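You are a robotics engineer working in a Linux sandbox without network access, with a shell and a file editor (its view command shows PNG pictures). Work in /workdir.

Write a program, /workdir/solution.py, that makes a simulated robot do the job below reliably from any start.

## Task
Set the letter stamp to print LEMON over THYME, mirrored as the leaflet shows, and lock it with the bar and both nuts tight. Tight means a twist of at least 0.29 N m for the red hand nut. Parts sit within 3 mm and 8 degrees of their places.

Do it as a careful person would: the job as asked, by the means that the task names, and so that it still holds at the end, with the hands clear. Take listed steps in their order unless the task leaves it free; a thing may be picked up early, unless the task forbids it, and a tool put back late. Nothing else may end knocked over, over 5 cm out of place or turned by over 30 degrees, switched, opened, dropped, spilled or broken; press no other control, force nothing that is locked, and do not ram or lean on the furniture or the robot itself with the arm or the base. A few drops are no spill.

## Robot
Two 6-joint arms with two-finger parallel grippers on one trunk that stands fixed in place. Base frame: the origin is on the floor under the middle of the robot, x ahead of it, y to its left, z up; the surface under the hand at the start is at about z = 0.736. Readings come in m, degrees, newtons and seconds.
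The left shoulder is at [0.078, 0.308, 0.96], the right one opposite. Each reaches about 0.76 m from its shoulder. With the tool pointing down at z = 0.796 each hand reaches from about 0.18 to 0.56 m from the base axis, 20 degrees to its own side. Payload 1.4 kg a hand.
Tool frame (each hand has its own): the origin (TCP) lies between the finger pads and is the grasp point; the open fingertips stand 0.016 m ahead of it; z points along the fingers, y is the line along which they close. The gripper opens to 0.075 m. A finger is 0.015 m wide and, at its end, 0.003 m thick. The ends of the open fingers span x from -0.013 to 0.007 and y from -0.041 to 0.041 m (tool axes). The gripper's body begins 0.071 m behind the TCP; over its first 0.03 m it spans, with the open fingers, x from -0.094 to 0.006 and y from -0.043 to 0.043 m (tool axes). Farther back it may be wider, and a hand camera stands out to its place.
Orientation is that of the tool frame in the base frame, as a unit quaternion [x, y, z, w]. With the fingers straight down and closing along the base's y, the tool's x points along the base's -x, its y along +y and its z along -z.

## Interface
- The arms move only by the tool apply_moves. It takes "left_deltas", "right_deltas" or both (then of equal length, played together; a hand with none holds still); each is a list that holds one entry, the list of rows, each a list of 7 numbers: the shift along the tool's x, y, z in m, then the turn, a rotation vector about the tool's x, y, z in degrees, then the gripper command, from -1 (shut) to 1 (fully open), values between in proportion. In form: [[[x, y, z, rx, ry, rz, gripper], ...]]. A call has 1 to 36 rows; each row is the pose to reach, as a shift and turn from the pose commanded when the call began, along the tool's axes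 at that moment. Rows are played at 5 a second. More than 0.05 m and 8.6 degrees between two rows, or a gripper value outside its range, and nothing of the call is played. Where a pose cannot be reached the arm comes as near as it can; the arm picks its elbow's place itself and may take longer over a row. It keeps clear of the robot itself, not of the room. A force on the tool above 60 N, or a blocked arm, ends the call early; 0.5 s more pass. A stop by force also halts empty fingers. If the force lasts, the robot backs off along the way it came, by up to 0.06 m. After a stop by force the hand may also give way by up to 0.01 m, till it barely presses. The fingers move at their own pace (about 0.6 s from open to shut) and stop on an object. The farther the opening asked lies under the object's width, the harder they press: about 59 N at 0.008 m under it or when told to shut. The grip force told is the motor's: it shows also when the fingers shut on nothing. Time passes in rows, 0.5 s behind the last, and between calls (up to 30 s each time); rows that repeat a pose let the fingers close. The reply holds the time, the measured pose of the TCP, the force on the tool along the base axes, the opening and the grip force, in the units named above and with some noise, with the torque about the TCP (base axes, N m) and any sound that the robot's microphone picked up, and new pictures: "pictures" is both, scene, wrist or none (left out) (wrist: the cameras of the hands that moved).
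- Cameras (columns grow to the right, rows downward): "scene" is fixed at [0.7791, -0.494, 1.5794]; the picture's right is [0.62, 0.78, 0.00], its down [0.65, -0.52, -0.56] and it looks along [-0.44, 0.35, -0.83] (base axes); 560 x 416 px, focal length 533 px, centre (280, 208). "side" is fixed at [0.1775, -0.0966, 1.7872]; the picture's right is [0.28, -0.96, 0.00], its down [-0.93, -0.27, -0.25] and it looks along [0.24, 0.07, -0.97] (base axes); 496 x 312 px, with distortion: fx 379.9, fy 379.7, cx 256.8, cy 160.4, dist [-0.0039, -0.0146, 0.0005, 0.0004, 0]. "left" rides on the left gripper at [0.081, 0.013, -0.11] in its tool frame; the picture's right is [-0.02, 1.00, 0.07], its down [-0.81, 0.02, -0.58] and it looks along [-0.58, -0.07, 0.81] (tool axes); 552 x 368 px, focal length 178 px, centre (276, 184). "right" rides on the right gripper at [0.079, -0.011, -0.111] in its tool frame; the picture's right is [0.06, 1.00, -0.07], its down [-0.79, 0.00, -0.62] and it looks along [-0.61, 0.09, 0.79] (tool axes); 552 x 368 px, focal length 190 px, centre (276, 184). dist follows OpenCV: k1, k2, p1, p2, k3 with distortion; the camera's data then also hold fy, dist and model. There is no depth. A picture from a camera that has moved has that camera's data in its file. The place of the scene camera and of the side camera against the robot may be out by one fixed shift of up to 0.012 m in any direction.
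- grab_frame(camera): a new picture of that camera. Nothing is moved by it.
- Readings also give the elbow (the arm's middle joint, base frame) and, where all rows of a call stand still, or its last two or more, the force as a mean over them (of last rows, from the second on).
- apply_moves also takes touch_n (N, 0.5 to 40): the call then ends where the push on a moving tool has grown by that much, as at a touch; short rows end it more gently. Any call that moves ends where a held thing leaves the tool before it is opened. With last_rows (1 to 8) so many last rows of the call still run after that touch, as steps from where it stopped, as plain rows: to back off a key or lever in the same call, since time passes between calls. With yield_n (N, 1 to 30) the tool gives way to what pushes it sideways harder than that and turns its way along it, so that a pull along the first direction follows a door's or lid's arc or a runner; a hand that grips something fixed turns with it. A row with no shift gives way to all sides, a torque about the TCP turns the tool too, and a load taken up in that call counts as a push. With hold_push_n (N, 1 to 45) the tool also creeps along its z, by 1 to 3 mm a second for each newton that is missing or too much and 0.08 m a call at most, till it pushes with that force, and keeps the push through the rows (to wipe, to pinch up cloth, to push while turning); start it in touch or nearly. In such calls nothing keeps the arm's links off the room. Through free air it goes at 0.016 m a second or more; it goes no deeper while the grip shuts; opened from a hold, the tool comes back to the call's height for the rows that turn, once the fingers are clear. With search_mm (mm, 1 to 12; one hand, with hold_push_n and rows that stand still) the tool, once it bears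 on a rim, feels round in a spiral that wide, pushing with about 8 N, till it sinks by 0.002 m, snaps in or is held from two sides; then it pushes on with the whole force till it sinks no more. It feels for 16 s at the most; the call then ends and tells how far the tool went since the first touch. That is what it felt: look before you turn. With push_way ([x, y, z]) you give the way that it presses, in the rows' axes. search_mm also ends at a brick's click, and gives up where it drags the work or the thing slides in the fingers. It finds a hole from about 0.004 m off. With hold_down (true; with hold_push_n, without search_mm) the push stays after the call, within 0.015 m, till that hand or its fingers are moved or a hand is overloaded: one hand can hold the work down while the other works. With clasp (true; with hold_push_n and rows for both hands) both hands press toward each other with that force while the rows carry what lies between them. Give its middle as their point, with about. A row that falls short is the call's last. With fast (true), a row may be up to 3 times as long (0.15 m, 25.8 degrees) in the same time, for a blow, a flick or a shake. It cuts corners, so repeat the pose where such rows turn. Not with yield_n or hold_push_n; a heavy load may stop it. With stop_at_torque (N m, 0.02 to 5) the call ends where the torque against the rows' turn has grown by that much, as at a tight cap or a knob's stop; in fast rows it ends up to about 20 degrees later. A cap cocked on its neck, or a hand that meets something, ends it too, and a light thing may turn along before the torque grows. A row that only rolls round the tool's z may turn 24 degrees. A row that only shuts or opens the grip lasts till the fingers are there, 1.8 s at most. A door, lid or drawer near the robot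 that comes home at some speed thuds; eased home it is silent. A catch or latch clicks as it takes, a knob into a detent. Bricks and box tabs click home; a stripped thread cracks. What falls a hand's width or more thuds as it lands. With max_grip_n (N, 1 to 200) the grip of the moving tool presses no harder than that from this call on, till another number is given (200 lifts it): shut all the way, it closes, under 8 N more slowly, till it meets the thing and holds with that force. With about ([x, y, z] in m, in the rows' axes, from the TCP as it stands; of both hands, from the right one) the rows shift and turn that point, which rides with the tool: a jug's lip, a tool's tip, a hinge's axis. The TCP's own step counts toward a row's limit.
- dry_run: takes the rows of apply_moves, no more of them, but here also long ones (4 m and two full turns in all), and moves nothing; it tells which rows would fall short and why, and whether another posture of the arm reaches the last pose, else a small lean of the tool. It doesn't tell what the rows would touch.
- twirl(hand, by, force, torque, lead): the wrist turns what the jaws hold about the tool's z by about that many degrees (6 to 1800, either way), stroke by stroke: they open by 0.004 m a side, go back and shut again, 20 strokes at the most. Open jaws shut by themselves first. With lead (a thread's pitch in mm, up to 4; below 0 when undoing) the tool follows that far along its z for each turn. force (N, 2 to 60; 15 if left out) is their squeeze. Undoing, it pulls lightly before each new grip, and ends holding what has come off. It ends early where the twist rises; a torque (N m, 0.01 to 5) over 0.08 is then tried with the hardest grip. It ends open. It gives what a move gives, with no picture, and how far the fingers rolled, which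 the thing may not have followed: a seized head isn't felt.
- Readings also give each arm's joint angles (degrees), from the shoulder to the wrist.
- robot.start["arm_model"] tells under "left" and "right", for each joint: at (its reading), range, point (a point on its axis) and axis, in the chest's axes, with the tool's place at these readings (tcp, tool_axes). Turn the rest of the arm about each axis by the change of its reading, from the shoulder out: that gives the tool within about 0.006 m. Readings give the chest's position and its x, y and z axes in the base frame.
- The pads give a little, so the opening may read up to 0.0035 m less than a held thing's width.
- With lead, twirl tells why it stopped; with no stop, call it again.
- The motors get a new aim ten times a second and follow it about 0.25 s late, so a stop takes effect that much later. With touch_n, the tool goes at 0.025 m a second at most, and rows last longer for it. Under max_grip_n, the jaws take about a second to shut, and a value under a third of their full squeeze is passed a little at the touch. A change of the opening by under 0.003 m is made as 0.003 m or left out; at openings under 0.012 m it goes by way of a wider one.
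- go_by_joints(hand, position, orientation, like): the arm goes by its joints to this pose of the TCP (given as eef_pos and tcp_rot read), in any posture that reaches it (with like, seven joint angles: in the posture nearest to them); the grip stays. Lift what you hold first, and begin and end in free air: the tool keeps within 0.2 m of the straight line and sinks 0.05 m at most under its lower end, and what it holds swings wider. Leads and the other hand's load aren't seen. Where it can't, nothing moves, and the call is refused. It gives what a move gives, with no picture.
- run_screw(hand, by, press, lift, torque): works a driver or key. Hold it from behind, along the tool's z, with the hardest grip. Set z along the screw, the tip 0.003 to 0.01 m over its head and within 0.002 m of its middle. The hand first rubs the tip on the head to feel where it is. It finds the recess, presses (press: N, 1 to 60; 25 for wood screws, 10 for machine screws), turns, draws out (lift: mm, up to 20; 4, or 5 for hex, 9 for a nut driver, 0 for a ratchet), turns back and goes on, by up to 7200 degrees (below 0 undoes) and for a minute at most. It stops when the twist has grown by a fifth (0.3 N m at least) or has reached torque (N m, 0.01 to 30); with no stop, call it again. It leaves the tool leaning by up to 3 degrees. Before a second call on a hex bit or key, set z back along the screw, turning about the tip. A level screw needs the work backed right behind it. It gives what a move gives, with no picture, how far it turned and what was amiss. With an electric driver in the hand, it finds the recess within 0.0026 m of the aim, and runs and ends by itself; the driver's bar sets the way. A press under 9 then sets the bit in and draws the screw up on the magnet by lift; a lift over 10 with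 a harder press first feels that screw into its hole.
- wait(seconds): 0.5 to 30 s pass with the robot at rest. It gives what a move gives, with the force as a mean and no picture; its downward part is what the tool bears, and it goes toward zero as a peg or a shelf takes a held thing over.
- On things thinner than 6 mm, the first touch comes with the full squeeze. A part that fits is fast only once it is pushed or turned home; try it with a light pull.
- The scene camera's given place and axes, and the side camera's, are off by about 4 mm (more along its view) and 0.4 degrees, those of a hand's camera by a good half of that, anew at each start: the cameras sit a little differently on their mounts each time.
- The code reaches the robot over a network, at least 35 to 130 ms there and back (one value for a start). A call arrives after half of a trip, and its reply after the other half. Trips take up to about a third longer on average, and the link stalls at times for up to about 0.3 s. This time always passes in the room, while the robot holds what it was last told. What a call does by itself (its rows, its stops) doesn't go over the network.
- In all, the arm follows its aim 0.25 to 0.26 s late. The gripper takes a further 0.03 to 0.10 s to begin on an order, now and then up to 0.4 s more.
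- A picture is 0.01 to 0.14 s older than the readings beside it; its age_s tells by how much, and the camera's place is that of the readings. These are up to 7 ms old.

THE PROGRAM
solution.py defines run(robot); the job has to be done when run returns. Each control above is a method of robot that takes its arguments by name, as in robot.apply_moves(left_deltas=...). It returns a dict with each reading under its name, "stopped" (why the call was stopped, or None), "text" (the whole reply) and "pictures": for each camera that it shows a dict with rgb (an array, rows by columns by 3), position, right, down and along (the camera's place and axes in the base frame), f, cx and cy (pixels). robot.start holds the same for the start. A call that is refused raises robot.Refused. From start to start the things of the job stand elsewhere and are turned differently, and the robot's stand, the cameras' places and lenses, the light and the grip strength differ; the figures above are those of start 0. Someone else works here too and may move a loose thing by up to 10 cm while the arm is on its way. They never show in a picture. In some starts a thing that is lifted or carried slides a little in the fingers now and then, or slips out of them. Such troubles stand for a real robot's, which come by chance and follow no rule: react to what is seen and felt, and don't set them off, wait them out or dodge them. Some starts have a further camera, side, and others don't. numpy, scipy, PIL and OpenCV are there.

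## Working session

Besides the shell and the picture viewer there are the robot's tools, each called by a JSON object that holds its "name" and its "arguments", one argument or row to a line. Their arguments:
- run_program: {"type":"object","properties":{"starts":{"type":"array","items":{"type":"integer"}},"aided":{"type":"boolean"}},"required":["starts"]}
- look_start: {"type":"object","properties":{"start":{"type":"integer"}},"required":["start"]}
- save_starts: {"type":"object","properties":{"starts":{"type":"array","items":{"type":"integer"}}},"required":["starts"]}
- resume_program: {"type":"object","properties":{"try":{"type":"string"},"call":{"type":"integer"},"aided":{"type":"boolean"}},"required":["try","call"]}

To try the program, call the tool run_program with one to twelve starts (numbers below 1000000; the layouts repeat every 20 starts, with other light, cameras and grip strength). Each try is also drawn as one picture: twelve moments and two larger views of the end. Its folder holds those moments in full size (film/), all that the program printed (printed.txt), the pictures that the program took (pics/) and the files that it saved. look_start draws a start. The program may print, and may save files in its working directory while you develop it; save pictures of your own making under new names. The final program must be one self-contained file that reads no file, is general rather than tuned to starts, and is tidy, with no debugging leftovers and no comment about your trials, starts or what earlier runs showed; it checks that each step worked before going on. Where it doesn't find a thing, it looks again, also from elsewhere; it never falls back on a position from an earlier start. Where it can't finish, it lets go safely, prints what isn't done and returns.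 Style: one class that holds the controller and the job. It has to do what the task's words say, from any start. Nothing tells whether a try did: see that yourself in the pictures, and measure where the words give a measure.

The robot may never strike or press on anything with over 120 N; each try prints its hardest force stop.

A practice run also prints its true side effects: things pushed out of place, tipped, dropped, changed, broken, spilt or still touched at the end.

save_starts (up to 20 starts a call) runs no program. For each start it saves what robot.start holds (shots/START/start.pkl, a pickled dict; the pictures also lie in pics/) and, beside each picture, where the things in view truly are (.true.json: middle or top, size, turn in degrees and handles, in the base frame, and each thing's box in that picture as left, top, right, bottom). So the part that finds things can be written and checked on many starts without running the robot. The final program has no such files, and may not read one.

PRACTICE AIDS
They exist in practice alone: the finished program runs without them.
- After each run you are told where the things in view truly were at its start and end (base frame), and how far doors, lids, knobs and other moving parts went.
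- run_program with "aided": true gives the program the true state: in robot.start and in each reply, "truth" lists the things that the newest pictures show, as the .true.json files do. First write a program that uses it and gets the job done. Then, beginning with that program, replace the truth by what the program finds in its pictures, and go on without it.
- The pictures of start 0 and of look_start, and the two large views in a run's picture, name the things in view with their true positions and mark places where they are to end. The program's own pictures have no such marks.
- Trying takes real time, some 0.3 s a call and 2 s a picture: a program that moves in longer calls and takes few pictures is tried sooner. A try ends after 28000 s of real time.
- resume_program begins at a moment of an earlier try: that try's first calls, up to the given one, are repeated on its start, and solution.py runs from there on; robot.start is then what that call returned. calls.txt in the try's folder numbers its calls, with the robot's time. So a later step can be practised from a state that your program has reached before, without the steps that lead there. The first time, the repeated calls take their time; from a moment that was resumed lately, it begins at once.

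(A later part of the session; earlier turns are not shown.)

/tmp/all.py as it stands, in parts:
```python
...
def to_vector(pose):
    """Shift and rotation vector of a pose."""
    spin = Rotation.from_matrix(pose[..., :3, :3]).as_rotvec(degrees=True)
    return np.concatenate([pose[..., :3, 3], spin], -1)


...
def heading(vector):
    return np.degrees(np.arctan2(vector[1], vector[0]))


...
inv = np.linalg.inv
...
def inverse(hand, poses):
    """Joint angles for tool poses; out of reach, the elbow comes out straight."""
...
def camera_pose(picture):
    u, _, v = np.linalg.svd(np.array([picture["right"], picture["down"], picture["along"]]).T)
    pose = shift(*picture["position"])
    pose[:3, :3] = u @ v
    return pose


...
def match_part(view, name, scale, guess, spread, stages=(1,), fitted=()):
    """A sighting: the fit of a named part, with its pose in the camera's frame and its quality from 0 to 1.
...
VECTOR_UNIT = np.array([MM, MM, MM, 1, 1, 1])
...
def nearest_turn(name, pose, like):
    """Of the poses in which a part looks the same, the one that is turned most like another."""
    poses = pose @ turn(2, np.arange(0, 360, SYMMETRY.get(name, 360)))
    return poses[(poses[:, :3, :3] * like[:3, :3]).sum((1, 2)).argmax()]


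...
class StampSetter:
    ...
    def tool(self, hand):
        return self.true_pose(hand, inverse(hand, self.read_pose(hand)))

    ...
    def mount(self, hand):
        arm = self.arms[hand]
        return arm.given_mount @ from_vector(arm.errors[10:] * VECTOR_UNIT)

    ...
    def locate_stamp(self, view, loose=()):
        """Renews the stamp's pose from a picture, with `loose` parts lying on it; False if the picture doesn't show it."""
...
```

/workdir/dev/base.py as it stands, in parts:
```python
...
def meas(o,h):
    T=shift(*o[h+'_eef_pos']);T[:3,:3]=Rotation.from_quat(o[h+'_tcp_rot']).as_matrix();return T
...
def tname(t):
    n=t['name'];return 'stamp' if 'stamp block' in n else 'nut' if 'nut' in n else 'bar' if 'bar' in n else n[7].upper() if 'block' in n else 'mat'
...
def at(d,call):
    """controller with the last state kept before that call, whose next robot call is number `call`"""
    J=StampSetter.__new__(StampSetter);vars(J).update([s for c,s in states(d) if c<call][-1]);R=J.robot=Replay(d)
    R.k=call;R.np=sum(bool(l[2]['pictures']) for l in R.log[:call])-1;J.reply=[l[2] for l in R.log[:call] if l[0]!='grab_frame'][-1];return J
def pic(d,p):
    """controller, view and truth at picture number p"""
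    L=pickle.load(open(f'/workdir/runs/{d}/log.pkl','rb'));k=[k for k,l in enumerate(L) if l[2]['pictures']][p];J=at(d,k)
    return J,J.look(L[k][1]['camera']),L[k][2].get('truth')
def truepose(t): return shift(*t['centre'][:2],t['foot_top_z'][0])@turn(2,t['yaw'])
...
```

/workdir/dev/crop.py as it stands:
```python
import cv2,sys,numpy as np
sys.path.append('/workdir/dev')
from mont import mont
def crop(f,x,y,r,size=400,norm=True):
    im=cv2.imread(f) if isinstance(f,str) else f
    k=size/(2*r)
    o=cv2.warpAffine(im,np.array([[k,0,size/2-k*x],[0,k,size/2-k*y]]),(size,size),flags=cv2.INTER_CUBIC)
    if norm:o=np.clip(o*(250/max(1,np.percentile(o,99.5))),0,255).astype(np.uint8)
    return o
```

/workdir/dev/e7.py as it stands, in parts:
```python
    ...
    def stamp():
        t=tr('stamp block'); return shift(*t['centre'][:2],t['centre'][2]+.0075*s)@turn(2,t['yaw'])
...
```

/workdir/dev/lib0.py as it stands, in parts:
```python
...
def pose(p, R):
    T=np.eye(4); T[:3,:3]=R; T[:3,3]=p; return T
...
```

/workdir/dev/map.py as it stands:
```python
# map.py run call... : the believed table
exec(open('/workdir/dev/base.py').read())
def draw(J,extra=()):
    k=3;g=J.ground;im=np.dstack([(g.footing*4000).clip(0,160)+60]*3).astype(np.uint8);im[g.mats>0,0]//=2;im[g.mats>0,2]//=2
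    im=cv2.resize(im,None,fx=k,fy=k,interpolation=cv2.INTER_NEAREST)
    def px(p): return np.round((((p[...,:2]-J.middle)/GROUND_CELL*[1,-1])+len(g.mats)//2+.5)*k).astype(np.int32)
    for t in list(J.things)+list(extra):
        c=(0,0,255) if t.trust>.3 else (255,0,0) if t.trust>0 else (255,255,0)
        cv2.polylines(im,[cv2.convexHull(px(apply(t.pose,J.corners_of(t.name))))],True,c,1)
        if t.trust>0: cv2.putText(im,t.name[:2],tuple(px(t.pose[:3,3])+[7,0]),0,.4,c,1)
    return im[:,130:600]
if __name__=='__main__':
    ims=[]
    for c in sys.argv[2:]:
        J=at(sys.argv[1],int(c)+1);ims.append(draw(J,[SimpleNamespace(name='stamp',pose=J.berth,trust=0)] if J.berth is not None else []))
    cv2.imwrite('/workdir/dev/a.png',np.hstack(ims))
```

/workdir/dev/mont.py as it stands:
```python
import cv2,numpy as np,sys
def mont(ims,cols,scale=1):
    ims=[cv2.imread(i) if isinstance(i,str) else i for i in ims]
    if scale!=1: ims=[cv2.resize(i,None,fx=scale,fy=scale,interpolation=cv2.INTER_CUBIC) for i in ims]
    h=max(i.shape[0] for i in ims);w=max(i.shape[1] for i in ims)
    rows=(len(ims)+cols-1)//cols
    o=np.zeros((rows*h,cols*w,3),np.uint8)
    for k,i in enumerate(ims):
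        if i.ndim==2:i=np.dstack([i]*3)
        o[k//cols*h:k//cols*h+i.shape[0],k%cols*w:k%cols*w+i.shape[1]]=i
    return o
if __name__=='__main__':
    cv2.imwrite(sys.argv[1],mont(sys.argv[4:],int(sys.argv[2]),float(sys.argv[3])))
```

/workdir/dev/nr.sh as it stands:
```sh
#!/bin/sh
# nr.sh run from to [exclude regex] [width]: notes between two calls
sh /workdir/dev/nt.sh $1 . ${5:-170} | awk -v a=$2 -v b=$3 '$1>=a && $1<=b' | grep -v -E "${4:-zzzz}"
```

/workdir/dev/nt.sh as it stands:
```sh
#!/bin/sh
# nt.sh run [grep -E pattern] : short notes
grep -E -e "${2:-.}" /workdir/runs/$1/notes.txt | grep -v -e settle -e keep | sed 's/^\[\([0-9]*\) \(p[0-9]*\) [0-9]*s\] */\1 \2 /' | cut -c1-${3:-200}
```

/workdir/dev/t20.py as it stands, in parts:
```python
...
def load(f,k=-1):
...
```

```bash
cd /workdir && cat dev/tr.py dev/pv.py dev/lg.py dev/base.py; ls runs/043_start217
```

```text
# tr.py RUN name p0 p1 : true poses of the things of that name over pictures p0..p1
import sys,pickle
L=[l for l in pickle.load(open(f'/workdir/runs/{sys.argv[1]}/log.pkl','rb')) if l[2]['pictures']]
def tname(t):
    n=t['name'];return 'stamp' if 'stamp block' in n else 'nut' if 'nut' in n else 'bar' if 'bar' in n else n[7].upper() if 'block' in n else 'mat'
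last=None
for p in range(int(sys.argv[3]),min(len(L),int(sys.argv[4])+1)):
    s=' '.join(f"{tname(t)}{[round(x*1000) for x in t['centre']]} {t['yaw']:.0f}/{t['tilt']}".replace(', ',',') for t in L[p][2].get('truth',[]) if tname(t) in sys.argv[2].split(','))
    if s and s!=last: print(p,s)
    last=s or last
# pv.py run mode n...   pictures by their number p..; mode f=full, c=crop round the fingers
import sys,glob,os;sys.path.append('/workdir/dev')
from crop import *
d='/workdir/runs/'+sys.argv[1];F=sorted(glob.glob(d+'/pics/*.png'),key=lambda f:int(os.path.basename(f).split('_')[0]));N=sorted({int(os.path.basename(f).split('_')[0]) for f in F});ims=[]
for n in sys.argv[3:]:
    f=[f for f in F if int(os.path.basename(f).split('_')[0])==N[int(n)]][0]
    im=cv2.imread(f) if sys.argv[2]=='f' else crop(f,276,165,{'c':55,'m':100}[sys.argv[2]],330)
    cv2.putText(im,n,(2,14),0,.5,(255,0,0),1);ims.append(im)
cv2.imwrite('/workdir/dev/a.png',mont(ims,min(len(ims),2 if sys.argv[2]=='f' else 4)))
# lg.py RUN call [call...] : prints the text of these replies (short)
import sys,pickle,re,numpy as np
L=pickle.load(open(f'/workdir/runs/{sys.argv[1]}/log.pkl','rb'))
for c in sys.argv[2:]:
    n,kw,o=L[int(c)];t=o.get('text','')
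    keep=[l for l in t.split('\n') if not re.match(r'(left|right|chest|t:)',l)]
    hs=[h for h in('left','right') if h+'_deltas' in kw]
    print(c,n,{k:(len(v[0]) if 'deltas' in k else v) for k,v in kw.items()},'|',' '.join(keep)[:420],[(o[h+'_eef_pos'],o[h+'_joint angles'],o[h+'_opening'],o[h+'_ft_force']) for h in hs])
import os;os.environ['OMP_NUM_THREADS']='1';os.environ['OPENBLAS_NUM_THREADS']='1'
import glob,pickle,sys,time
_s=''.join(open(_f).read() for _f in sorted(glob.glob('/workdir/src/p*.py')));open('/tmp/all.py','w').write(_s);exec(compile(_s,'/tmp/all.py','exec'))
sys.path.append('/workdir/dev')
from mont import mont
from crop import crop
cv2.setNumThreads(1)
np.set_printoptions(precision=2,suppress=True,linewidth=200)
def meas(o,h):
    T=shift(*o[h+'_eef_pos']);T[:3,:3]=Rotation.from_quat(o[h+'_tcp_rot']).as_matrix();return T
def show(l,size=None,m=None):
    im=(255*(l/(m or np.percentile(l,99.5))).clip(0,1)**(1/2.2)).astype(np.uint8)[...,::-1]
    if size: k=size/max(im.shape);im=cv2.resize(im,None,fx=k,fy=k,interpolation=cv2.INTER_CUBIC)
    return np.ascontiguousarray(im)
def tname(t):
    n=t['name'];return 'stamp' if 'stamp block' in n else 'nut' if 'nut' in n else 'bar' if 'bar' in n else n[7].upper() if 'block' in n else 'mat'
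def label(im,s): cv2.putText(im,s,(2,12),0,.42,(255,0,0),1);return im
class End(BaseException): pass
class Replay:
    class Refused(Exception): pass
    def __init__(s,d,stop=None):
        s.d=d if '/' in d else '/workdir/runs/'+d;s.log=pickle.load(open(s.d+'/log.pkl','rb'))[:stop];s.k=0;s.np=-1;s.N=sorted({int(os.path.basename(f).split('_')[0]) for f in glob.glob(s.d+'/pics/*.png')});s.start=s.next('start',{})
    def next(s,n,kw):
        if s.k>=len(s.log): raise End('log ended')
        m,k,o=s.log[s.k]
        if m!=n or set(k)!=set(kw) or k.get('camera')!=kw.get('camera'): raise End(f'diverged at {s.k}: {m} {list(k)} vs {n} {list(kw)}')
        s.k+=1;o=dict(o)
        if o['pictures']:
            s.np+=1;o['pictures']={c:dict(p,rgb=cv2.imread(f'{s.d}/pics/{s.N[s.np]:03d}_{c}.png')[...,::-1]) for c,p in o['pictures'].items()}
        return o
    def __getattr__(s,n): return lambda **kw:s.next(n,kw)
QUIET=False
def note(*a):
    if not QUIET: print(*[np.round(x,2).tolist() if isinstance(x,(float,np.ndarray,np.floating)) else x for x in a])
def versus(*a): return ''
def keep(*a): pass
def snap(*a): pass
def restore(*a): return False
def seated(*a): return ''
def states(d):
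    F=open(f'/workdir/runs/{d}/states.pkl','rb');S=[]
    try:
        while 1:S.append(pickle.load(F))
    except EOFError: return S
def at(d,call):
    """controller with the last state kept before that call, whose next robot call is number `call`"""
    J=StampSetter.__new__(StampSetter);vars(J).update([s for c,s in states(d) if c<call][-1]);R=J.robot=Replay(d)
    R.k=call;R.np=sum(bool(l[2]['pictures']) for l in R.log[:call])-1;J.reply=[l[2] for l in R.log[:call] if l[0]!='grab_frame'][-1];return J
def pic(d,p):
    """controller, view and truth at picture number p"""
    L=pickle.load(open(f'/workdir/runs/{d}/log.pkl','rb'));k=[k for k,l in enumerate(L) if l[2]['pictures']][p];J=at(d,k)
    return J,J.look(L[k][1]['camera']),L[k][2].get('truth')
def truepose(t): return shift(*t['centre'][:2],t['foot_top_z'][0])@turn(2,t['yaw'])
def pair(m,s='',size=300):
    a,b,u=m.debug;k=np.percentile(a,99.5);ims=[]
    for x in (a,b*(0.3+0.7*u[...,None])):
        im=np.zeros((size,size,3),np.uint8);y=show(x,size,k)[:size,:size];im[:y.shape[0],:y.shape[1]]=y;ims.append(im)
    return label(np.hstack(ims),s)
calls.txt
film
film.png
log.pkl
notes.txt
pics
printed.txt
snaps.pkl
solution.py
states.pkl
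```

```bash
cd /workdir && sh dev/nr.sh 043_start217 830 975 'zzz' 190 | head -70; python dev/tr.py 043_start217 stamp,Y 188 250; sh dev/nt.sh 043_start217 'calib|errors|things' 900
```

```text
830 p218 touch -0.26 pressed 4.74 [-6.7 3 13]
832 p219 confirm nut [0.84 0.85] 0.95 1 1 [0.89 0.4 -0 -0 0 -0.2]
835 p219 grip 25.1 26.04 55.9 [0.31 0 -1.2]
837 p220 load 0.92 [-0.38 0.21 0.2 -0 0.01 -0] 0.87 0.97
839 p221 load 0.85 [-0.2 0.03 0.03 0.02 0.02 -0] 0.86 0.75
839 p221 stamp [0.71 0.71] 0.66 [0.05 -5.1 0.54 -0.11 0.07 -0.28]
841 p222 stamp [0.7 0.69] 0.65 [1.8 -6.7 0.74 -0.12 0.24 0.05]
843 p222 touch -9.95 pressed -4.95 [6.2 -3.5 -1.2]
844 p222 touch -9.22 pressed -0.22 [6.4 -3.9 -1.7]
847 p223 load 0.97 [0.1 -0.03 0.01 0.01 0.01 -0.02] 0.87 0.93
847 p223 stamp [0.77 0.77] 0.59 [-1.1 -0.71 1.8 -0.86 -0.31 -3.6]
849 p224 stamp [0.62 0.72] 0.46 [2.2 -8.8 0.37 -0.4 -0.32 -0.15]
851 p224 touch -23.39 pressed -18.39 [-7.3 4.4 4.6]
852 p224 touch -23.55 pressed -14.55 [3.7 -2.8 10.9]
855 p225 load 0.95 [-0.17 0.18 0.06 -0 -0.02 0.01] 0.86 0.85
855 p225 stamp [0.75 0.75] 0.57 [-2.8 8.9 1.8 -0.53 -0.2 0.4]
857 p226 stamp [0.57 0.58] 0.46 [2.7 -8.1 0.75 -0.21 -0.24 -0.06]
859 p226 touch -24.05 pressed -19.05 [-3.6 2.8 7.5]
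860 p226 touch -23.67 pressed -14.67 [1.4 -0.1 10.4]
863 p227 load 0.96 [0.01 0.01 -0.09 0 -0.03 0.01] 0.79 0.91
863 p227 stamp [0.75 0.76] 0.58 [-1.2 5.2 1.8 -0.67 -0.48 -0.64]
865 p228 stamp [0.73 0.74] 0.46 [0.43 -7.1 0.46 -0.4 -0.31 -0.37]
867 p228 touch -24.63 pressed -19.63 [-5.6 3.9 6.5]
868 p228 touch -24.26 pressed -15.26 [-4 2.3 9.6]
871 p229 load 0.91 [-0.21 0.18 -0.04 -0 -0.01 0.02] 0.72 0.84
871 p229 stamp [0.77 0.77] 0.58 [-1.6 8.1 1.3 -0.5 -0.37 0.27]
873 p230 stamp [0.72 0.77] 0.36 [0.65 -7.5 -0.42 -0.15 -0.34 -0.04]
875 p230 touch -23.77 pressed -18.77 [2.7 -2.6 5.7]
876 p230 touch -23.92 pressed -14.92 [-5.1 3.4 10.7]
876 p230 SETBACK a part did not go in
879 p231 load 0.88 [0.51 -0.33 -0.3 -0.01 -0.06 0.01] 0.86 0.97
881 p231 touch -0.57 pressed 4.43 [0.8 0.1 9.4]
888 p232 confirm nut [0.85 0.85] 0.95 0.98 1 [-0.37 -1.5 0.01 -0 0.01 -1.9]
888 p232 berth 6.59 work [3.1] [0.47 -0.01] 90 from [0.49 -0.01] 83.67 right 7 []
893 p234 stamp [0 0.46 0.46] 1 [-5.6 10.8 2 0.2 0.06 0.93]
895 p235 stamp [0.43 0.44 0.44] 1 [1.8 0.51 3.3 0.28 -0.38 0.36]
897 p235 grip 0 49.39 43.3 [-0.79 0 0.48]
899 p235 SETBACK the grip missed
900 p235 berth 6.61 work [3.1] [0.47 -0.01] 90 from [0.48 -0.01] 84.96 left 21 []
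905 p237 stamp [0.14 0.51 0.51] 0.98 [1.2 -21.4 2.8 0.65 0.35 -2.3]
905 p237 SETBACK the stamp was not in its place
905 p237 berth 17.21 work [3.1] [0.47 0.01] 90 from [0.5 -0.01] 82.65 right 8 []
910 p239 stamp [0.43 0.43 0.43] 1 [2.5 2 1 1.2 -0.2 0.29]
912 p240 stamp [0.45 0.46 0.46] 1 [-0.63 -0.24 1.2 1.2 -0.3 0.04]
915 p240 SETBACK the hand was hindered
916 p240 berth 17.42 work [3.1] [0.47 0.01] 90 from [0.5 -0.01] 82.97 left 22 []
921 p242 stamp [0.31 0.42 0.42] 1 [-1.2 -4.3 0.75 0.73 -0.28 -0.83]
923 p243 stamp [0.46 0.44 0.44] 1 [-0.09 -0.77 0 0.52 -0.33 0.41]
926 p243 SETBACK the hand was hindered
927 p243 berth 23.12 work [2.4] [0.45 -0.01] 90 from [0.51 -0.01] 82.54 right 11 []
932 p245 stamp [0.33 0.36 0.36] 1 [1.6 2.7 0.76 0.07 -0.9 0.04]
937 p246 stamp [0.52 0.52 0.52] 1 [0.69 5.4 2.1 0.17 0.17 -0.07]
937 p246 SETBACK the stamp was not in its place
937 p246 berth 19.35 work [3.1] [0.47 0.01] 90 from [0.5 -0.01] 82.48 left 25 []
942 p248 stamp [0.15 0.32 0.28] 0.99 [-17.4 -20.9 3.2 0.89 1.8 4.2]
947 p249 stamp [0.16 0.61] 0.99 [-18.5 -17.4 2.8 -0.17 -0.13 3.3]
947 p249 SETBACK the stamp was not in its place
947 p249 berth 22.55 work [2.4] [0.45 0.01] 90 from [0.52 -0.03] 85.76 right 8 []
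952 p251 stamp [0.39 0.4 0.4] 1 [2.3 -2.7 1.2 0.13 -0.14 0.03]
955 p252 stamp [0.5 0.51 0.51] 1 [4.1 -2.2 2.8 0.01 -0.08 0.13]
955 p252 SETBACK the stamp was not in its place
955 p252 berth 27.62 work [3.1] [0.47 0.01] 90 from [0.52 -0.02] 85.89 left 23 []
960 p254 stamp [0.3 0.45 0.45] 1 [-3.1 -3.6 0.83 0.32 -0.05 -0.19]
963 p255 stamp [0.44 0.42 0.42] 1 [0.2 -1.3 1.3 0.56 -0.06 -0.72]
966 p255 SETBACK the hand was hindered
967 p255 berth 227.95 work [3.1] [0.47 -0.01] 90 from [0.52 -0.03] 84.98 right 12 [A]
967 p255 plan A left cost 59.94 take 54.68 grip 43 slack 0 tilt 29.97 [0.5 0.13]
970 p256 confirm A [0] 0 0.38 0.48 [0.08 -0.6 -0.01 0 -0 -0]
970 p256 SETBACK a part was not in its place
970 p256 GAVE UP there were too many setbacks
188 stamp[513,-243,775] -96/0 Y[531,-245,791] 84/0
193 stamp[482,-38,775] -91/0 Y[500,-38,791] 89/0
197 stamp[478,-26,775] -93/0 Y[496,-28,791] 88/0
201 stamp[474,-22,775] -95/0 Y[492,-23,791] 85/0
205 stamp[473,-22,775] -94/0 Y[490,-23,791] 86/0
223 stamp[480,-23,775] -98/0 Y[497,-25,791] 82/0
227 stamp[481,-24,775] -98/0 Y[498,-26,791] 82/0
231 stamp[483,-24,775] -97/0 Y[500,-26,791] 83/0
236 stamp[503,-23,775] -99/0 Y[533,-31,791] 74/90
241 stamp[503,-23,775] -99/0 Y[534,-31,791] 72/90
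244 stamp[503,-23,775] -99/0 Y[535,-31,791] 72/90
248 stamp[519,-42,775] -96/0 Y[551,-48,791] 75/90
65 p34 calib 15 744.99 102.95
65 p34 calib 74 752.62 103.33
65 p34 calib 74 752.62 103.33
65 p34 things stamp:3.65(5,22,-6;2) bar:2.64(6,15,4;2) O:2.44(3,18,5;3) T:2.09(-7,14,5;2) Y:1.89(10,16,3;2) nut:1.73(6,23,6;2) E:1.54(1,17,-1;2) M:1.13(0,14,7;2) N:1.00(6,17,0;2) L:0.93(0,15,5;3) M:0.78(2,14,6;2) nut:0.47(10,15,6;3) R:0.47(1,24,0;2) M:0.24(!H 0,20,-1;-178) A:0.22(2,21,1;3) ?:0.00(!Y 14,-11,3;69) ?:0.00(!E -5,-22,3;-17) 44
65 p34 errors [2.6 0.66 -1.1 5.1 0.9 -0.48 0.8 1.1 -1.7 -0.45 0.05 -0.02 -1.4 -0.1 0.1 0.08] [1.9 -0.14 -0.43 -1.2 0.23 2 0.22 -0.85 0.92 0.45 2.9 -2.2 -2.1 0.03 0.11 0.03]
```

```bash
cd /workdir && python dev/pv.py 043_start217 f 221 222 224 234 && python dev/lg.py 043_start217 840 842 843 844 848 850 851 852
```

```text
840 apply_moves {'left_deltas': 4, 'fast': True} |  [([0.4837, 0.0424, 0.834], [31.6, 70.5, 0.0, 26.6, 78.0, 90.9, -0.2], 0.0251, [-9.5, 5.9, 0.4])]
842 apply_moves {'left_deltas': 3, 'fast': True} |  [([0.4772, 0.0475, 0.8073], [31.6, 76.9, 0.0, 20.3, 81.8, 91.1, 0.3], 0.0251, [-3.8, 2.0, 0.9])]
843 apply_moves {'left_deltas': 6, 'fast': True} |  [([0.4848, 0.041, 0.813], [31.6, 75.4, 0.0, 21.7, 79.2, 90.6, 0.2], 0.0251, [6.2, -3.5, -1.2])]
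844 apply_moves {'left_deltas': 4, 'fast': True} |  [([0.4886, 0.0393, 0.8131], [31.6, 75.1, 0.0, 22.2, 78.0, 91.0, 0.4], 0.0251, [6.4, -3.9, -1.7])]
848 apply_moves {'left_deltas': 5, 'fast': True} |  [([0.4849, 0.0489, 0.8129], [31.0, 77.1, 0.0, 18.5, 81.9, 91.0, -0.4], 0.0251, [-4.5, 2.1, 1.7])]
850 apply_moves {'left_deltas': 5, 'fast': True} |  [([0.4829, 0.0496, 0.8121], [30.9, 76.8, 0.0, 19.3, 81.9, 90.7, 0.2], 0.0251, [-4.9, 2.5, 1.0])]
851 apply_moves {'left_deltas': 8, 'fast': True} |  [([0.4776, 0.054, 0.8031], [30.8, 76.9, 0.0, 21.5, 81.5, 91.0, 0.3], 0.0251, [-7.3, 4.4, 4.6])]
852 apply_moves {'left_deltas': 9, 'fast': True} |  [([0.4815, 0.0508, 0.8025], [30.9, 77.0, 0.0, 21.2, 80.5, 90.8, 0.1], 0.0251, [3.7, -2.8, 10.9])]
```

View /workdir/dev/a.png

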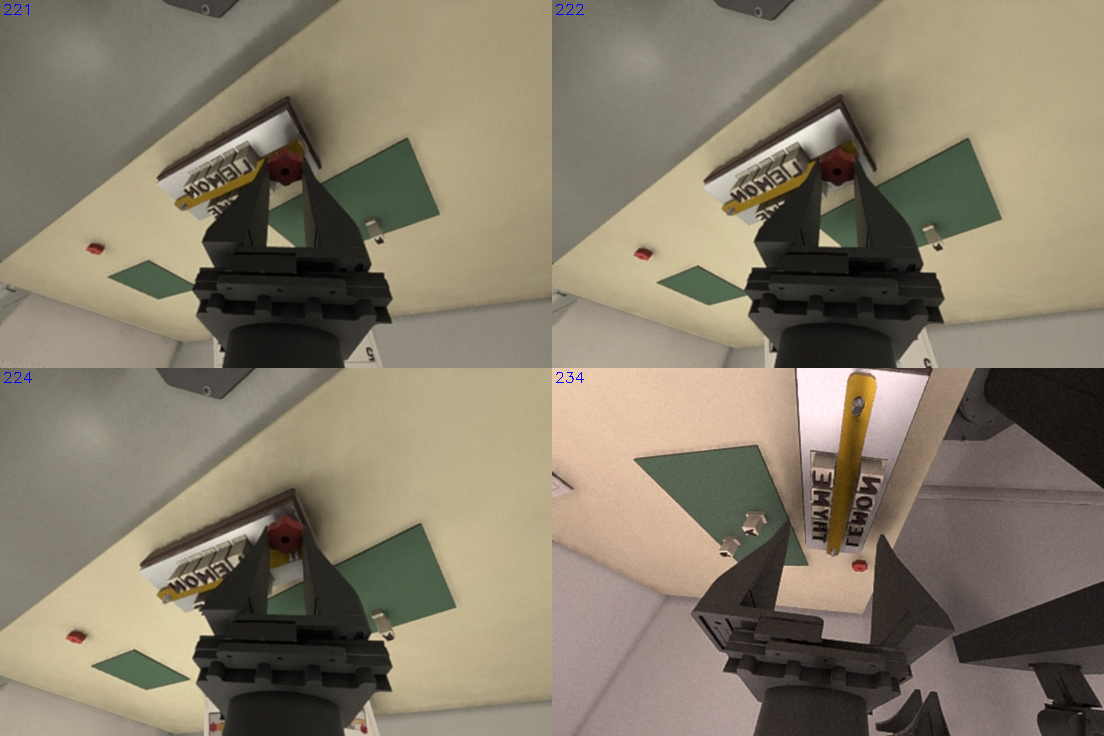

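```bash
cd /workdir && cat src/p1_geom.py; cat src/p4_plan.py
```

```text
"""Sets the letter stamp: two rows of type, the lock bar and both hand nuts.

Lengths are in metres and angles in degrees; the parts' shapes are in millimetres at nominal size.
"""
from collections import Counter
from contextlib import suppress
from functools import lru_cache
from itertools import product
from types import SimpleNamespace

import cv2
import numpy as np
from scipy import ndimage
from scipy.optimize import least_squares
from scipy.spatial.transform import Rotation

# ---------------------------------------------------------------- poses


def turn(axis, angle):
    """Turn about axis 0, 1 or 2 as a 4x4 pose; an array of angles gives an array of poses."""
    angle = np.radians(angle)
    i, j = (axis + 1) % 3, (axis + 2) % 3
    pose = np.tile(np.eye(4), np.shape(angle) + (1, 1))
    pose[..., i, i] = pose[..., j, j] = np.cos(angle)
    pose[..., j, i] = np.sin(angle)
    pose[..., i, j] = -np.sin(angle)
    return pose


def shift(x=0.0, y=0.0, z=0.0):
    """Shift as a 4x4 pose; arrays give an array of poses."""
    offset = np.stack(np.broadcast_arrays(x, y, z), -1)
    pose = np.tile(np.eye(4), offset.shape[:-1] + (1, 1))
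    pose[..., :3, 3] = offset
    return pose


def from_vector(vector):
    """Pose from a shift and a rotation vector."""
    pose = np.eye(4)
    pose[:3, 3] = vector[:3]
    pose[:3, :3] = cv2.Rodrigues(np.radians(np.asarray(vector[3:6], float)))[0]
    return pose


def to_vector(pose):
    """Shift and rotation vector of a pose."""
    spin = Rotation.from_matrix(pose[..., :3, :3]).as_rotvec(degrees=True)
    return np.concatenate([pose[..., :3, 3], spin], -1)


def apply(pose, points):
    return np.asarray(points) @ pose[:3, :3].T + pose[:3, 3]


def heading(vector):
    return np.degrees(np.arctan2(vector[1], vector[0]))


def wrap(angle, period=360.0):
    return (angle + period / 2) % period - period / 2


inv = np.linalg.inv
norm = np.linalg.norm
DOWN = turn(1, 180)

# ---------------------------------------------------------------- the arms

HANDS = ("left", "right")
ARM_BASE = {"left": np.array([0.06, 0.3, 0.96]), "right": np.array([0.06, -0.3, 0.96])}
SHOULDER, UPPER_ARM, FOREARM, WRIST, TOOL = 0.02, 0.264, (0.245, 0.06), 0.074, (0.044, 0.1663)
JOINT_LOW = np.array([-100, -60, 24, -84, 20, -114])
JOINT_HIGH = np.array([100, 112, 168, 85, 160, 114])


def forward(hand, joints):
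    """Tool poses for joint angles, both arms counted with the signs of the right one."""
    q = np.moveaxis(np.asarray(joints, float), -1, 0)
    return (shift(*ARM_BASE[hand]) @ turn(2, q[0]) @ shift(SHOULDER) @ turn(1, q[1])
            @ shift(z=UPPER_ARM) @ turn(1, q[2] - 90) @ shift(FOREARM[0], 0, FOREARM[1])
            @ turn(1, q[3] - 90) @ shift(z=-WRIST) @ turn(0, 90 - q[4]) @ turn(2, -q[5])
            @ shift(-TOOL[0], 0, -TOOL[1]) @ DOWN)


def inverse(hand, poses):
    """Joint angles for tool poses; out of reach, the elbow comes out straight."""
    x, y, z, tcp = (np.moveaxis(poses[..., :3, k], -1, 0) for k in range(4))
    wrist = [tcp[k] - TOOL[1] * z[k] - TOOL[0] * x[k] - ARM_BASE[hand][k] for k in range(3)]
    swing = np.arctan2(wrist[1], wrist[0])
    c, s = np.cos(swing), np.sin(swing)
    pitch = np.arctan2(-z[0] * c - z[1] * s, -z[2])
    lean = np.arcsin(np.clip(z[0] * s - z[1] * c, -1, 1))
    ahead = np.array([c * np.cos(pitch), s * np.cos(pitch), -np.sin(pitch)])
    roll = np.arctan2((y * ahead).sum(0), -(x * ahead).sum(0))
    out = np.hypot(wrist[0], wrist[1]) + WRIST * np.sin(pitch) - SHOULDER
    up = wrist[2] + WRIST * np.cos(pitch)
    lower = np.hypot(*FOREARM)
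    bend = np.arccos(np.clip((out**2 + up**2 - UPPER_ARM**2 - lower**2) / (2 * UPPER_ARM * lower), -1, 1))
    shoulder = np.arctan2(out, up) - np.arctan2(lower * np.sin(bend), UPPER_ARM + lower * np.cos(bend))
    elbow = bend + np.arctan2(FOREARM[1], FOREARM[0])
    return np.degrees(np.stack([swing, shoulder, elbow, pitch - shoulder - elbow + np.pi, lean + np.pi / 2, roll], -1))


def other_than(hand):
    return HANDS[hand == "left"]


# ---------------------------------------------------------------- arm errors and planning

# How far the readings may be off: six joint zeros, sag of four joints (degrees), the camera's mount (mm, degrees).
ERROR_SPREAD = np.array([2, 2, 2, 3, 3, 3, 1, 1.5, 1.5, 1, 2.5, 2.5, 2.5, 0.25, 0.25, 0.25])
JOINT_FRICTION = np.array([0.05, 0.3, 0.08, 0.48, 0.48, 0.55])
TRIM_GAIN = np.array([0.15, 0.3, 0.5, 0.2, 0.1, 0.1])
JOINT_DELAY = np.array([0, 0, 0, 0.45, 0.45, 0.45])
VECTOR_UNIT = np.array([MM, MM, MM, 1, 1, 1])
PAD, TIP = 0.010, 0.016
HAND_OUTLINE = np.array([(x, side * y, z) for side in (-1, 1) for x, y, z in (
    (-0.094, 0.047, -0.066), (-0.094, 0.047, -0.1), (0.015, 0.047, -0.066), (0.097, 0.027, -0.095), (0.097, 0.027, -0.125))])

# The robot keeps these balls round a hand (middle, radius) off its shelf (front, top) and off the arm's foot.
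HAND_BALLS = np.array([(x, side * y, z, radius) for side in (-1, 1) for x, y, z, radius in (
    (10, 37, 5, 19), (-21, 20, -41, 58), (-38, 11, -82, 74), (90, 5, -127, 24))]) * MM
SHELF, ARM_FOOT = (0.15, 0.854), 0.045


def joint_error(errors, joints):
    """True less read joint angles: a fixed part, and a part that grows with the lever of the arm's weight."""
    q = np.radians(np.moveaxis(joints, -1, 0))
    tool, forearm = -np.sin(q[1] + q[2] + q[3]), np.sin(q[1] + q[2] - 0.24)
    levers = [0 * tool, np.sin(q[1]) + 0.5 * forearm + 0.2 * tool - 1.2, forearm + 0.4 * tool - 1, tool, np.cos(q[4]), 0 * tool]
    return errors[:6] + np.stack(levers, -1) * np.pad(errors[6:10], 1)


def grid(*axes):
    return [axis.ravel() for axis in np.meshgrid(*axes, indexing="ij")]


def trunk_room(hand, joints):
    """How far the hand stays off the trunk, as the robot itself reckons it."""
    middles = carry_points(forward(hand, joints), HAND_BALLS[:, :3])
    shelf = norm(np.maximum(middles[..., ::2] - SHELF, 0), axis=-1)
    foot = norm((middles - ARM_BASE[hand])[..., :2], axis=-1) - ARM_FOOT
    return (np.minimum(shelf, foot) - HAND_BALLS[:, 3]).min(-1)


def strain(hand, joints):
    """Cost of each posture: it grows near the joints' ends, a straight elbow and the trunk, and is infinite beyond."""
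    room = np.minimum(joints - JOINT_LOW, JOINT_HIGH - joints) / [10, 10, 30, 6, 20, 12]
    within = (room > 0).all(1)
    room[within, 0] = np.minimum(room[within, 0], (trunk_room(hand, joints[within]) + 0.005) / 0.04)
    return np.where((room > 0).all(1), (np.maximum(1 - room, 0)**2 + 4 * np.exp(-12 * abs(room))).sum(1), np.inf)


def box_points(low, high, step):
    """Points on the faces of a box."""
    points = np.stack(grid(*(np.linspace(a, b, int((b - a) / step) + 2) for a, b in zip(low, high))), 1)
    return points[((points == low) | (points == high)).any(1)]


def gripper_points(opening):
    """Points on the fingers, the body and the camera of a hand, in its tool frame."""
    parts = [box_points((-0.094, -0.047, -0.1), (0.012, 0.047, -0.066), 0.02),
             box_points((0.067, -0.027, -0.125), (0.097, 0.027, -0.095), 0.02)]
    for side in (-1, 1):
        tip, pad, root = finger_corners(side, opening).reshape(3, 4, 3)
        rings = np.concatenate([np.linspace(tip, pad, 3, endpoint=False), np.linspace(pad, root, 8)])
        parts += [rings.reshape(-1, 3), (rings[:, :2] + rings[:, 2:]).reshape(-1, 3) / 2]
    return np.concatenate(parts)


def lowest(poses, points):
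    """Height of the lowest of the points that ride with each pose."""
    return (poses[..., 2, :3] @ points.T).min(-1) + poses[..., 2, 3]


def ease(count):
    """Shares of a way from 0 to 1, in steps that begin and end gently."""
    return (1 - np.cos(np.linspace(0, np.pi, count + 1))) / 2


def between(begin, end, shares):
    step = to_vector(inv(begin) @ end)
    return np.array([begin @ from_vector(share * step) for share in shares])


def carry_points(poses, points):
    """The points that ride with each of the poses."""
    return points @ np.swapaxes(poses[..., :3, :3], -1, -2) + poses[..., None, :3, 3]


def gap(points, pose, size):
    """Distance from points to a box that stands on the origin of `pose`; below zero inside it."""
    beyond = abs(apply(inv(pose), points) - [0, 0, size[2] / 2]) - size / 2
    return norm(np.maximum(beyond, 0), axis=-1) + np.minimum(beyond.max(-1), 0)


def nearest_turn(name, pose, like):
    """Of the poses in which a part looks the same, the one that is turned most like another."""
    poses = pose @ turn(2, np.arange(0, 360, SYMMETRY.get(name, 360)))
    return poses[(poses[:, :3, :3] * like[:3, :3]).sum((1, 2)).argmax()]


def along_ray(pose, eye, rise):
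    """A pose that is slid along its line of sight until it has risen by that much."""
    ray = (pose - eye)[:3, 3]
    return shift(*ray * rise / min(ray[2], -0.5 * norm(ray))) @ pose


def alike(thing, other, tolerance):
    """Whether two readings show the same part in about the same pose."""
    change = to_vector(inv(other.pose) @ nearest_turn(thing.name, thing.pose, other.pose))
    return thing.name == other.name and norm(change[:3]) < tolerance and norm(change[3:]) < 15


def dipped(scale, side, across, along, height, share=1.0, yaw=0.0):
    """Pose against its seat of a block that is tilted to dip one corner of its foot.

    The corner's place is given in mm from the pocket's corner under it: inward, and up from the rim.
    """
    corner = np.multiply([-SIZE["block"][0] / 2, side * SIZE["block"][1] / 2, 0], scale * MM)
    place = corner + np.multiply([across, -side * along, POCKET_DEPTH * scale + height], MM)
    return turn(2, yaw) @ shift(*place) @ turn(1, -15 * share) @ turn(0, -9.5 * side * share) @ shift(*-corner)


def hooked(place, hole, along, aside, height, pitch=0.0, yaw=0.0):
    """Pose of a part that is tilted about its hole, which lies at `hole` on its x; the offsets from `place` are in mm."""
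    return place @ shift(along * MM, aside * MM, height * MM) @ turn(2, yaw) @ turn(1, pitch) @ shift(-hole)


def tween(*steps):
    """Values for each row, from steps that give the row at which they are reached and then the values."""
    rows, *columns = np.transpose(steps)
    return np.transpose([np.interp(np.arange(rows[-1] + 1), rows, column) for column in columns])


def spiral(spacing, count):
    """Evenly spread points round the origin, from the inside out."""
    steps = np.arange(count)
    return spacing * steps[:, None]**0.5 * np.stack([np.cos(2.4 * steps), np.sin(2.4 * steps)], 1)


def wobble(steps, amplitudes, period):
    """Adds a swing that dies away at both ends."""
    rows = np.arange(len(steps))
    return steps + np.outer(np.sin(2 * np.pi * rows / period) * np.minimum(rows, rows[::-1]).clip(0, 5) / 5, amplitudes)


def insertion(press):
    """The way of a block into its pocket, as arguments of dipped; the aim lies deeper by `press` mm."""
    return tween((0, 4, 4.5, 3, 1, 0), (4, 4, 4.5, -4.5, 1, 0), (12, 1, -8, -4.5 - press, 1, 0), (20, -7, -6, -5.5 - press, 1, 0),
                 (36, -5, -6, -8 - press / 2, 0, 0), (40, -3, -3, -10, 0, 2), (44, 3, 2, -10, 0, -2), (48, 0, 0, -13, 0, 0))


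# The way of the bar down its stud, as arguments of hooked.
BAR_PITCH = 14
SINKING = wobble(tween((0, 0, 0, -5, BAR_PITCH, 0), (8, -1, 0, -7, 12, 0), (28, 0, 0, -12, 9, 0)), [0, 4, 0, 0, 0], 10)
LOWERING = wobble(tween((0, 0, 0, -12, 9, 0), (25, -1, 0, -10, 1, 0), (60, -1, 0, -21, -3, 0), (66, 0, 0, -21, 0, 0)),
                  [0, 0, 0, 0, 2.5], 9)


def upright(hand, poses, roll=0.0):
    """Level poses in the same places, turned so that the wrist of a hand on a nut there is rolled that far."""
    level = turn(2, heading((poses[..., :3, 3] - ARM_BASE[hand]).T) - 90 - roll)
    level[..., :3, 3] = poses[..., :3, 3]
    return level


@lru_cache(maxsize=None)
def grips_of(kind, scale):
    """Ways to hold a part: the tool's poses in its frame, the widths held, and the costs of carrying and of fitting it so.

    A lean above zero tips the hand toward its camera. A block is held off-centre, so that the fingers miss its neighbour.
    """
    leans, back = [-50, -40, -30, -20, -10, 0, 7, 14, 21, 30, 38, 44, 49], 0
    if kind == "block":
        x, yaw, lean = grid([0], range(0, 360, 90), range(-130, 131, 10))
        z, width, cost = STEM - 6, np.where(yaw % 180, *STEM_SIZE), np.where((yaw % 180 == 0) & (lean < -80), np.inf, 0)
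        usable = [(yaw == 0) & (abs(lean - 20) <= 10), (yaw == 180) & (abs(lean) <= 20)]
        fitting = np.select(usable, [((lean - 15) / 15)**2, (lean / 20)**2], np.inf)
        back = np.select(usable, [10 - 0.18 * lean, -3.5 - 0.1 * lean]) * MM
    elif kind == "nut":
        x, yaw, lean, back = grid([0], [90], leans, [0, 0.004, 0.008])
        z, width, cost = 9.5, SIZE["nut"][0] + 0 * x, (back / 0.003)**2
        fitting = np.where((lean == 0) & (back == 0), 0, np.inf)
    elif kind == "bar":
        x, yaw, lean = grid([-62, -30, 0, 30, 62], [0], leans)
        z, width, cost = 7.5, SIZE["bar"][1] + 0 * x, abs(x) / 50
        fitting = np.where((x == 62) & (abs(lean - BAR_PITCH) < 8), ((lean - BAR_PITCH) / 5)**2, np.inf)
    elif kind == "stamp":
        x, yaw, lean = grid([-STUD_X, STUD_X], [yaw for yaw in range(0, 360, 15) if abs(yaw % 180 - 90) <= 45], leans)
        z, width = PLATE + 9, 5 + 0 * x
        fitting = cost = ((yaw % 180 - 90) / 25)**2
    else:
        x, yaw, lean = grid([0], [0, 180], leans)
        z, width = PLATE + 11, SIZE["bar"][1] + 2 * STEM_SIZE[1] + 0 * x
        fitting = cost = (lean / 40)**2
    poses = shift(x * scale * MM, 0, z * scale * MM) @ turn(2, yaw) @ shift(-back) @ turn(1, -lean) @ DOWN @ shift(z=-PAD)
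    return SimpleNamespace(poses=poses, widths=width * scale * MM, carrying=cost, fitting=fitting)


@lru_cache(maxsize=None)
def braces(scale):
    """The tool's poses beside the stamp in which shut fingers keep it from turning along with the nut on its +x stud."""
    yaw, outward, aside = grid(range(0, 360, 45), (15, 30, 45), (-20, 0, 20))
    stud = STUD_X * scale * MM
    poses = shift(-stud, 0, 0.012) @ turn(1, -outward) @ turn(0, aside) @ turn(2, yaw) @ DOWN @ shift(z=-TIP)
    points = carry_points(poses, gripper_points(0.0))
    poses = shift(y=SIZE["stamp"][1] / 2 * scale * MM - np.where(points[..., 2] < PLATE * MM, points[..., 1], 1).min(1)) @ poses
    return poses[norm(carry_points(poses, gripper_points(0.0))[..., :2] - [stud, 0], axis=2).min(1) > 0.13]
```

```bash
cd /workdir && cat > dev/t64.py <<'E'
exec(open('/workdir/dev/base.py').read())
d='043_start217'
L=pickle.load(open(f'/workdir/runs/{d}/log.pkl','rb'))
J=at(d,840)
for k in [836,838,840,842,843,844,846,848,850,851,852]:
    n,kw,o=L[k]
    if 'left_eef_pos' not in o: continue
    J.reply=o
    print(k,o['left_joint angles'],inverse('left',meas(o,'left')),J.tool('left')[:3,3]*1000,meas(o,'left')[:3,3]*1000)
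for p in (221,222,223,224,225,234,235,237):
    J,v,T=pic(d,p)
    t=[t for t in T if tname(t)=='stamp'][0]
    J.reply=[l[2] for l in J.robot.log[:J.robot.k] if l[0]!='grab_frame'][-1]
    print(p,t['centre'],t['yaw'],t['foot_top_z'],t['size'])
    J.locate_stamp(v);print(J.stamp.pose[:3,3]*1000,heading(J.stamp.pose[:,0]))
print(J.table,J.scale)
E
python dev/t64.py; sh dev/nt.sh 043_start217 'front edge|berth' | head -8; python dev/map.py 043_start217 822
```

```text
836 [18.9, 37.4, 0.0, 86.9, 51.3, 91.2, 75.0] [-18.87  37.46  86.67  51.44  88.8  -74.93] [440.3  145.67 842.33] [448.8 125.9 840.4]
838 [32.2, 62.8, 0.0, 39.5, 72.4, 91.2, 0.6] [-32.14  62.72  39.58  72.29  88.89  -0.59] [465.87  69.91 844.97] [472.7  44.  844.1]
840 [31.6, 70.5, 0.0, 26.6, 78.0, 90.9, -0.2] [-31.62  70.39  26.88  77.86  89.11   0.25] [476.36  68.93 834.53] [483.7  42.4 834. ]
842 [31.6, 76.9, 0.0, 20.3, 81.8, 91.1, 0.3] [-31.54  77.25  19.7   82.17  88.92  -0.2 ] [469.69  73.67 808.63] [477.2  47.5 807.3]
843 [31.6, 75.4, 0.0, 21.7, 79.2, 90.6, 0.2] [-31.54  75.54  21.47  79.34  89.44  -0.17] [477.32  67.65 813.64] [484.8  41.  813. ]
844 [31.6, 75.1, 0.0, 22.2, 78.0, 91.0, 0.4] [-31.6   75.01  22.39  77.87  89.    -0.43] [481.11  66.21 813.43] [488.6  39.3 813.1]
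846 [31.2, 61.8, 0.0, 41.4, 71.5, 90.8, 0.4] [-31.2   61.72  41.59  71.44  89.23  -0.39] [466.91  77.11 844.81] [474.1  51.5 843.8]
848 [31.0, 77.1, 0.0, 18.5, 81.9, 91.0, -0.4] [-30.96  77.74  17.17  82.63  88.97   0.38] [476.99  75.37 813.79] [484.9  48.9 812.9]
850 [30.9, 76.8, 0.0, 19.3, 81.9, 90.7, 0.2] [-30.85  77.28  18.35  82.4   89.34  -0.09] [475.04  75.88 813.16] [482.9  49.6 812.1]
851 [30.8, 76.9, 0.0, 21.5, 81.5, 91.0, 0.3] [-30.81  76.97  21.35  81.6   89.02  -0.32] [469.85  79.86 804.65] [477.6  54.  803.1]
852 [30.9, 77.0, 0.0, 21.2, 80.5, 90.8, 0.1] [-30.87  76.73  21.76  80.19  89.16  -0.12] [473.74  76.94 803.72] [481.5  50.8 802.5]
221 [0.473, -0.022, 0.775] -94.0 [0.75, 0.8] [0.186, 0.083, 0.051]
  stamp [np.float64(0.6988477050979512), np.float64(0.7023937968125372)] 0.8 [0.0, -5.13, 0.47, -0.15, 0.05, -0.27]
[476.18  -5.98 753.09] 87.80395802747728
222 [0.473, -0.022, 0.775] -94.0 [0.75, 0.8] [0.186, 0.083, 0.051]
  stamp [np.float64(0.5013797163963317), np.float64(0.7031251356906817)] 0.79 [2.39, -11.53, 1.16, -0.1, 0.05, -0.18]
[482.66  -3.8  753.79] 87.90272320516237
223 [0.48, -0.023, 0.775] -98.0 [0.75, 0.8] [0.186, 0.083, 0.051]
  stamp [np.float64(0.4452843070030212), np.float64(0.7110889214566708)] 0.75 [-0.03, -12.53, 1.08, -0.66, -0.12, -3.92]
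[483.58  -6.26 753.7 ] 84.15535749910332
224 [0.48, -0.023, 0.775] -98.0 [0.75, 0.8] [0.186, 0.083, 0.051]
  stamp [np.float64(0.08318842351436614), np.float64(0.7094317185707718)] 0.62 [3.03, -21.14, 0.96, -0.49, -0.49, -3.88]
[492.29  -3.48 753.58] 84.20396888614059
225 [0.48, -0.023, 0.775] -98.0 [0.75, 0.8] [0.186, 0.083, 0.051]
  stamp [np.float64(0.39710972309112547), np.float64(0.6977820840793477)] 0.73 [-0.0, -12.25, 1.66, -0.49, -0.16, -3.61]
[483.3   -6.22 754.29] 84.47081615397482
234 [0.483, -0.024, 0.775] -97.0 [0.75, 0.8] [0.186, 0.083, 0.051]
  stamp [np.float64(0.0), np.float64(0.45856752991676325), np.float64(0.45856752991676325)] 1.0 [-5.56, 10.82, 2.02, 0.2, 0.06, 0.93]
[481.43 -10.4  754.64] 84.5946165512028
235 [0.483, -0.024, 0.775] -97.0 [0.75, 0.8] [0.186, 0.083, 0.051]
  stamp [np.float64(0.009563116542994975), np.float64(0.4296439290046692), np.float64(0.4296439290046692)] 1.0 [-3.8, 11.43, 3.38, 0.34, -0.37, 1.32]
[481.02  -8.59 756.01] 84.98527091776204
237 [0.503, -0.023, 0.775] -99.0 [0.75, 0.8] [0.186, 0.083, 0.051]
  stamp [np.float64(0.14393440534074486), np.float64(0.5096239387989044), np.float64(0.5096239387989044)] 0.98 [1.16, -21.38, 2.82, 0.65, 0.35, -2.31]
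[502.49  -9.29 755.44] 82.64544176419741
0.7526240020357726 1.033325284972787
65 p34 front edge -0.01 0.4 27.37 2.63
65 p34 berth 25.55 work [12.4] [0.55 -0.3] -80 from [0.65 -0.17] -61.54 right 48 [bar O Y N]
67 p35 berth 25.55 work [12.4] [0.55 -0.3] -80 from [0.65 -0.17] -61.54 right 48 [bar O Y N]
69 p36 berth 25.55 work [12.4] [0.55 -0.3] -80 from [0.65 -0.17] -61.54 right 48 [bar O Y N]
71 p37 berth 25.55 work [12.4] [0.55 -0.3] -80 from [0.65 -0.17] -61.54 right 48 [bar O Y N]
73 p38 berth 25.55 work [12.4] [0.55 -0.3] -80 from [0.65 -0.17] -61.54 right 48 [bar O Y N]
97 p44 berth 22.75 work [12.4] [0.55 -0.3] -80 from [0.65 -0.17] -61.54 right 48 [O Y N]
116 p49 berth 19.95 work [12.4] [0.55 -0.3] -80 from [0.65 -0.17] -61.54 right 48 [Y N]
```

View /workdir/dev/a.png

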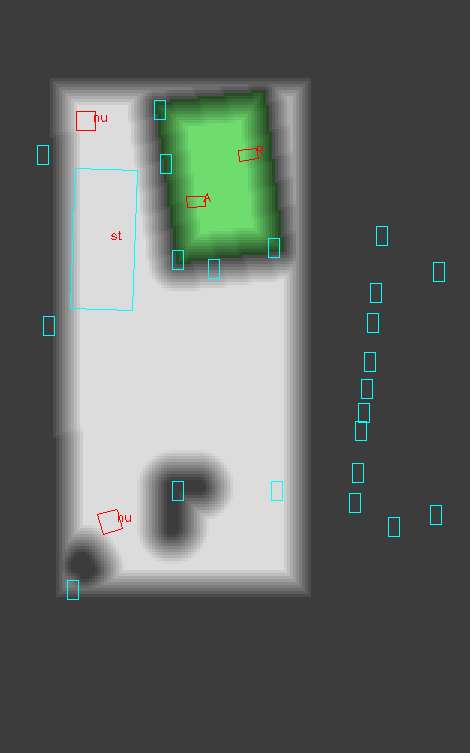

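```bash
cd /workdir && cat > dev/t64.py <<'E'
exec(open('/workdir/dev/base.py').read())
d='043_start217'
L=pickle.load(open(f'/workdir/runs/{d}/log.pkl','rb'))
K=[k for k,l in enumerate(L) if l[2]['pictures']]
QUIET=True
for p in (221,222,223,224,225,226,227,228):
    J,v,T=pic(d,p)
    k=K[p];P=camera_pose(L[k][2]['pictures']['left'])
    o=[l[2] for l in L[:k] if l[0]!='grab_frame'][-1];J.reply=o
    t=[t for t in T if tname(t)=='stamp'][0]
    J.locate_stamp(v)
    m=match_part(v,'stamp',J.scale,J.stamp.pose,[15,15,15,4,4,10],(2,1),J.fitted)
    S=nearest_turn('stamp',truepose(t),m.pose);S[2,3]=0.7495
    cam=S@inv(m.pose)@v.pose;tool=cam@inv(J.mount('left'))
    print(p,to_vector(inv(meas(o,'left')@J.arms['left'].given_mount)@P)/VECTOR_UNIT,'q %.2f'%m.quality,'true tool',tool[:3,3]*1000,inverse('left',tool),'read',meas(o,'left')[:3,3]*1000,inverse('left',meas(o,'left')))
E
python dev/t64.py
```

```text
221 [-0.41 -0.26 -0.05 -0.01  0.14  0.07] q 0.70 true tool [465.36  54.06 841.44] [-31.22  68.61  29.29  81.76  89.83  -0.94] read [472.7  44.  844.1] [-32.14  62.72  39.58  72.29  88.89  -0.59]
222 [-0.29 -0.3   0.26 -0.05  0.09  0.02] q 0.70 true tool [469.25  50.8  830.35] [-31.29  75.5   18.12  86.56  89.99  -0.6 ] read [483.7  42.4 834. ] [-31.62  70.39  26.88  77.86  89.11   0.25]
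223 [ 0.41 -0.61  0.01  0.09  0.1  -0.02] q 0.71 true tool [467.84  60.87 840.25] [-30.12  69.62  27.69  83.02  90.71  -0.21] read [474.1  51.5 843.8] [-31.2   61.72  41.59  71.44  89.23  -0.39]
224 [-0.17 -0.55  0.01 -0.11  0.06  0.02] q 0.71 true tool [468.44  56.78 808.9 ] [-30.55  80.33  13.76  88.5   90.65   0.02] read [484.9  48.9 812.9] [-30.96  77.74  17.17  82.63  88.97   0.38]
225 [ 0.21 -0.57 -0.46 -0.11  0.08  0.02] q 0.70 true tool [467.7   69.54 835.92] [-29.25  69.46  29.2   82.8   90.72   0.26] read [473.5  60.4 839.8] [-30.32  61.94  42.2   71.9   89.27  -0.25]
226 [-0.06 -0.25  0.16 -0.07  0.04  0.07] q 0.71 true tool [469.79  55.3  807.34] [-30.65  80.48  13.76  88.06  90.63   0.31] read [485.4  47.2 811.6] [-31.09  77.94  17.03  82.32  89.02   0.4 ]
227 [-0.12 -0.42  0.32 -0.01  0.1   0.09] q 0.70 true tool [467.85  62.1  839.44] [-29.71  70.17  26.85  83.63  91.31  -0.87] read [476.8  54.5 843.7] [-30.6   62.87  39.41  72.83  89.6   -0.42]
228 [ 0.14 -0.42  0.35 -0.06  0.03 -0.05] q 0.70 true tool [468.71  57.21 807.94] [-30.31  80.43  13.76  88.39  91.01  -0.49] read [486.   49.8 812.6] [-30.78  77.28  18.16  81.96  89.06   0.45]
```

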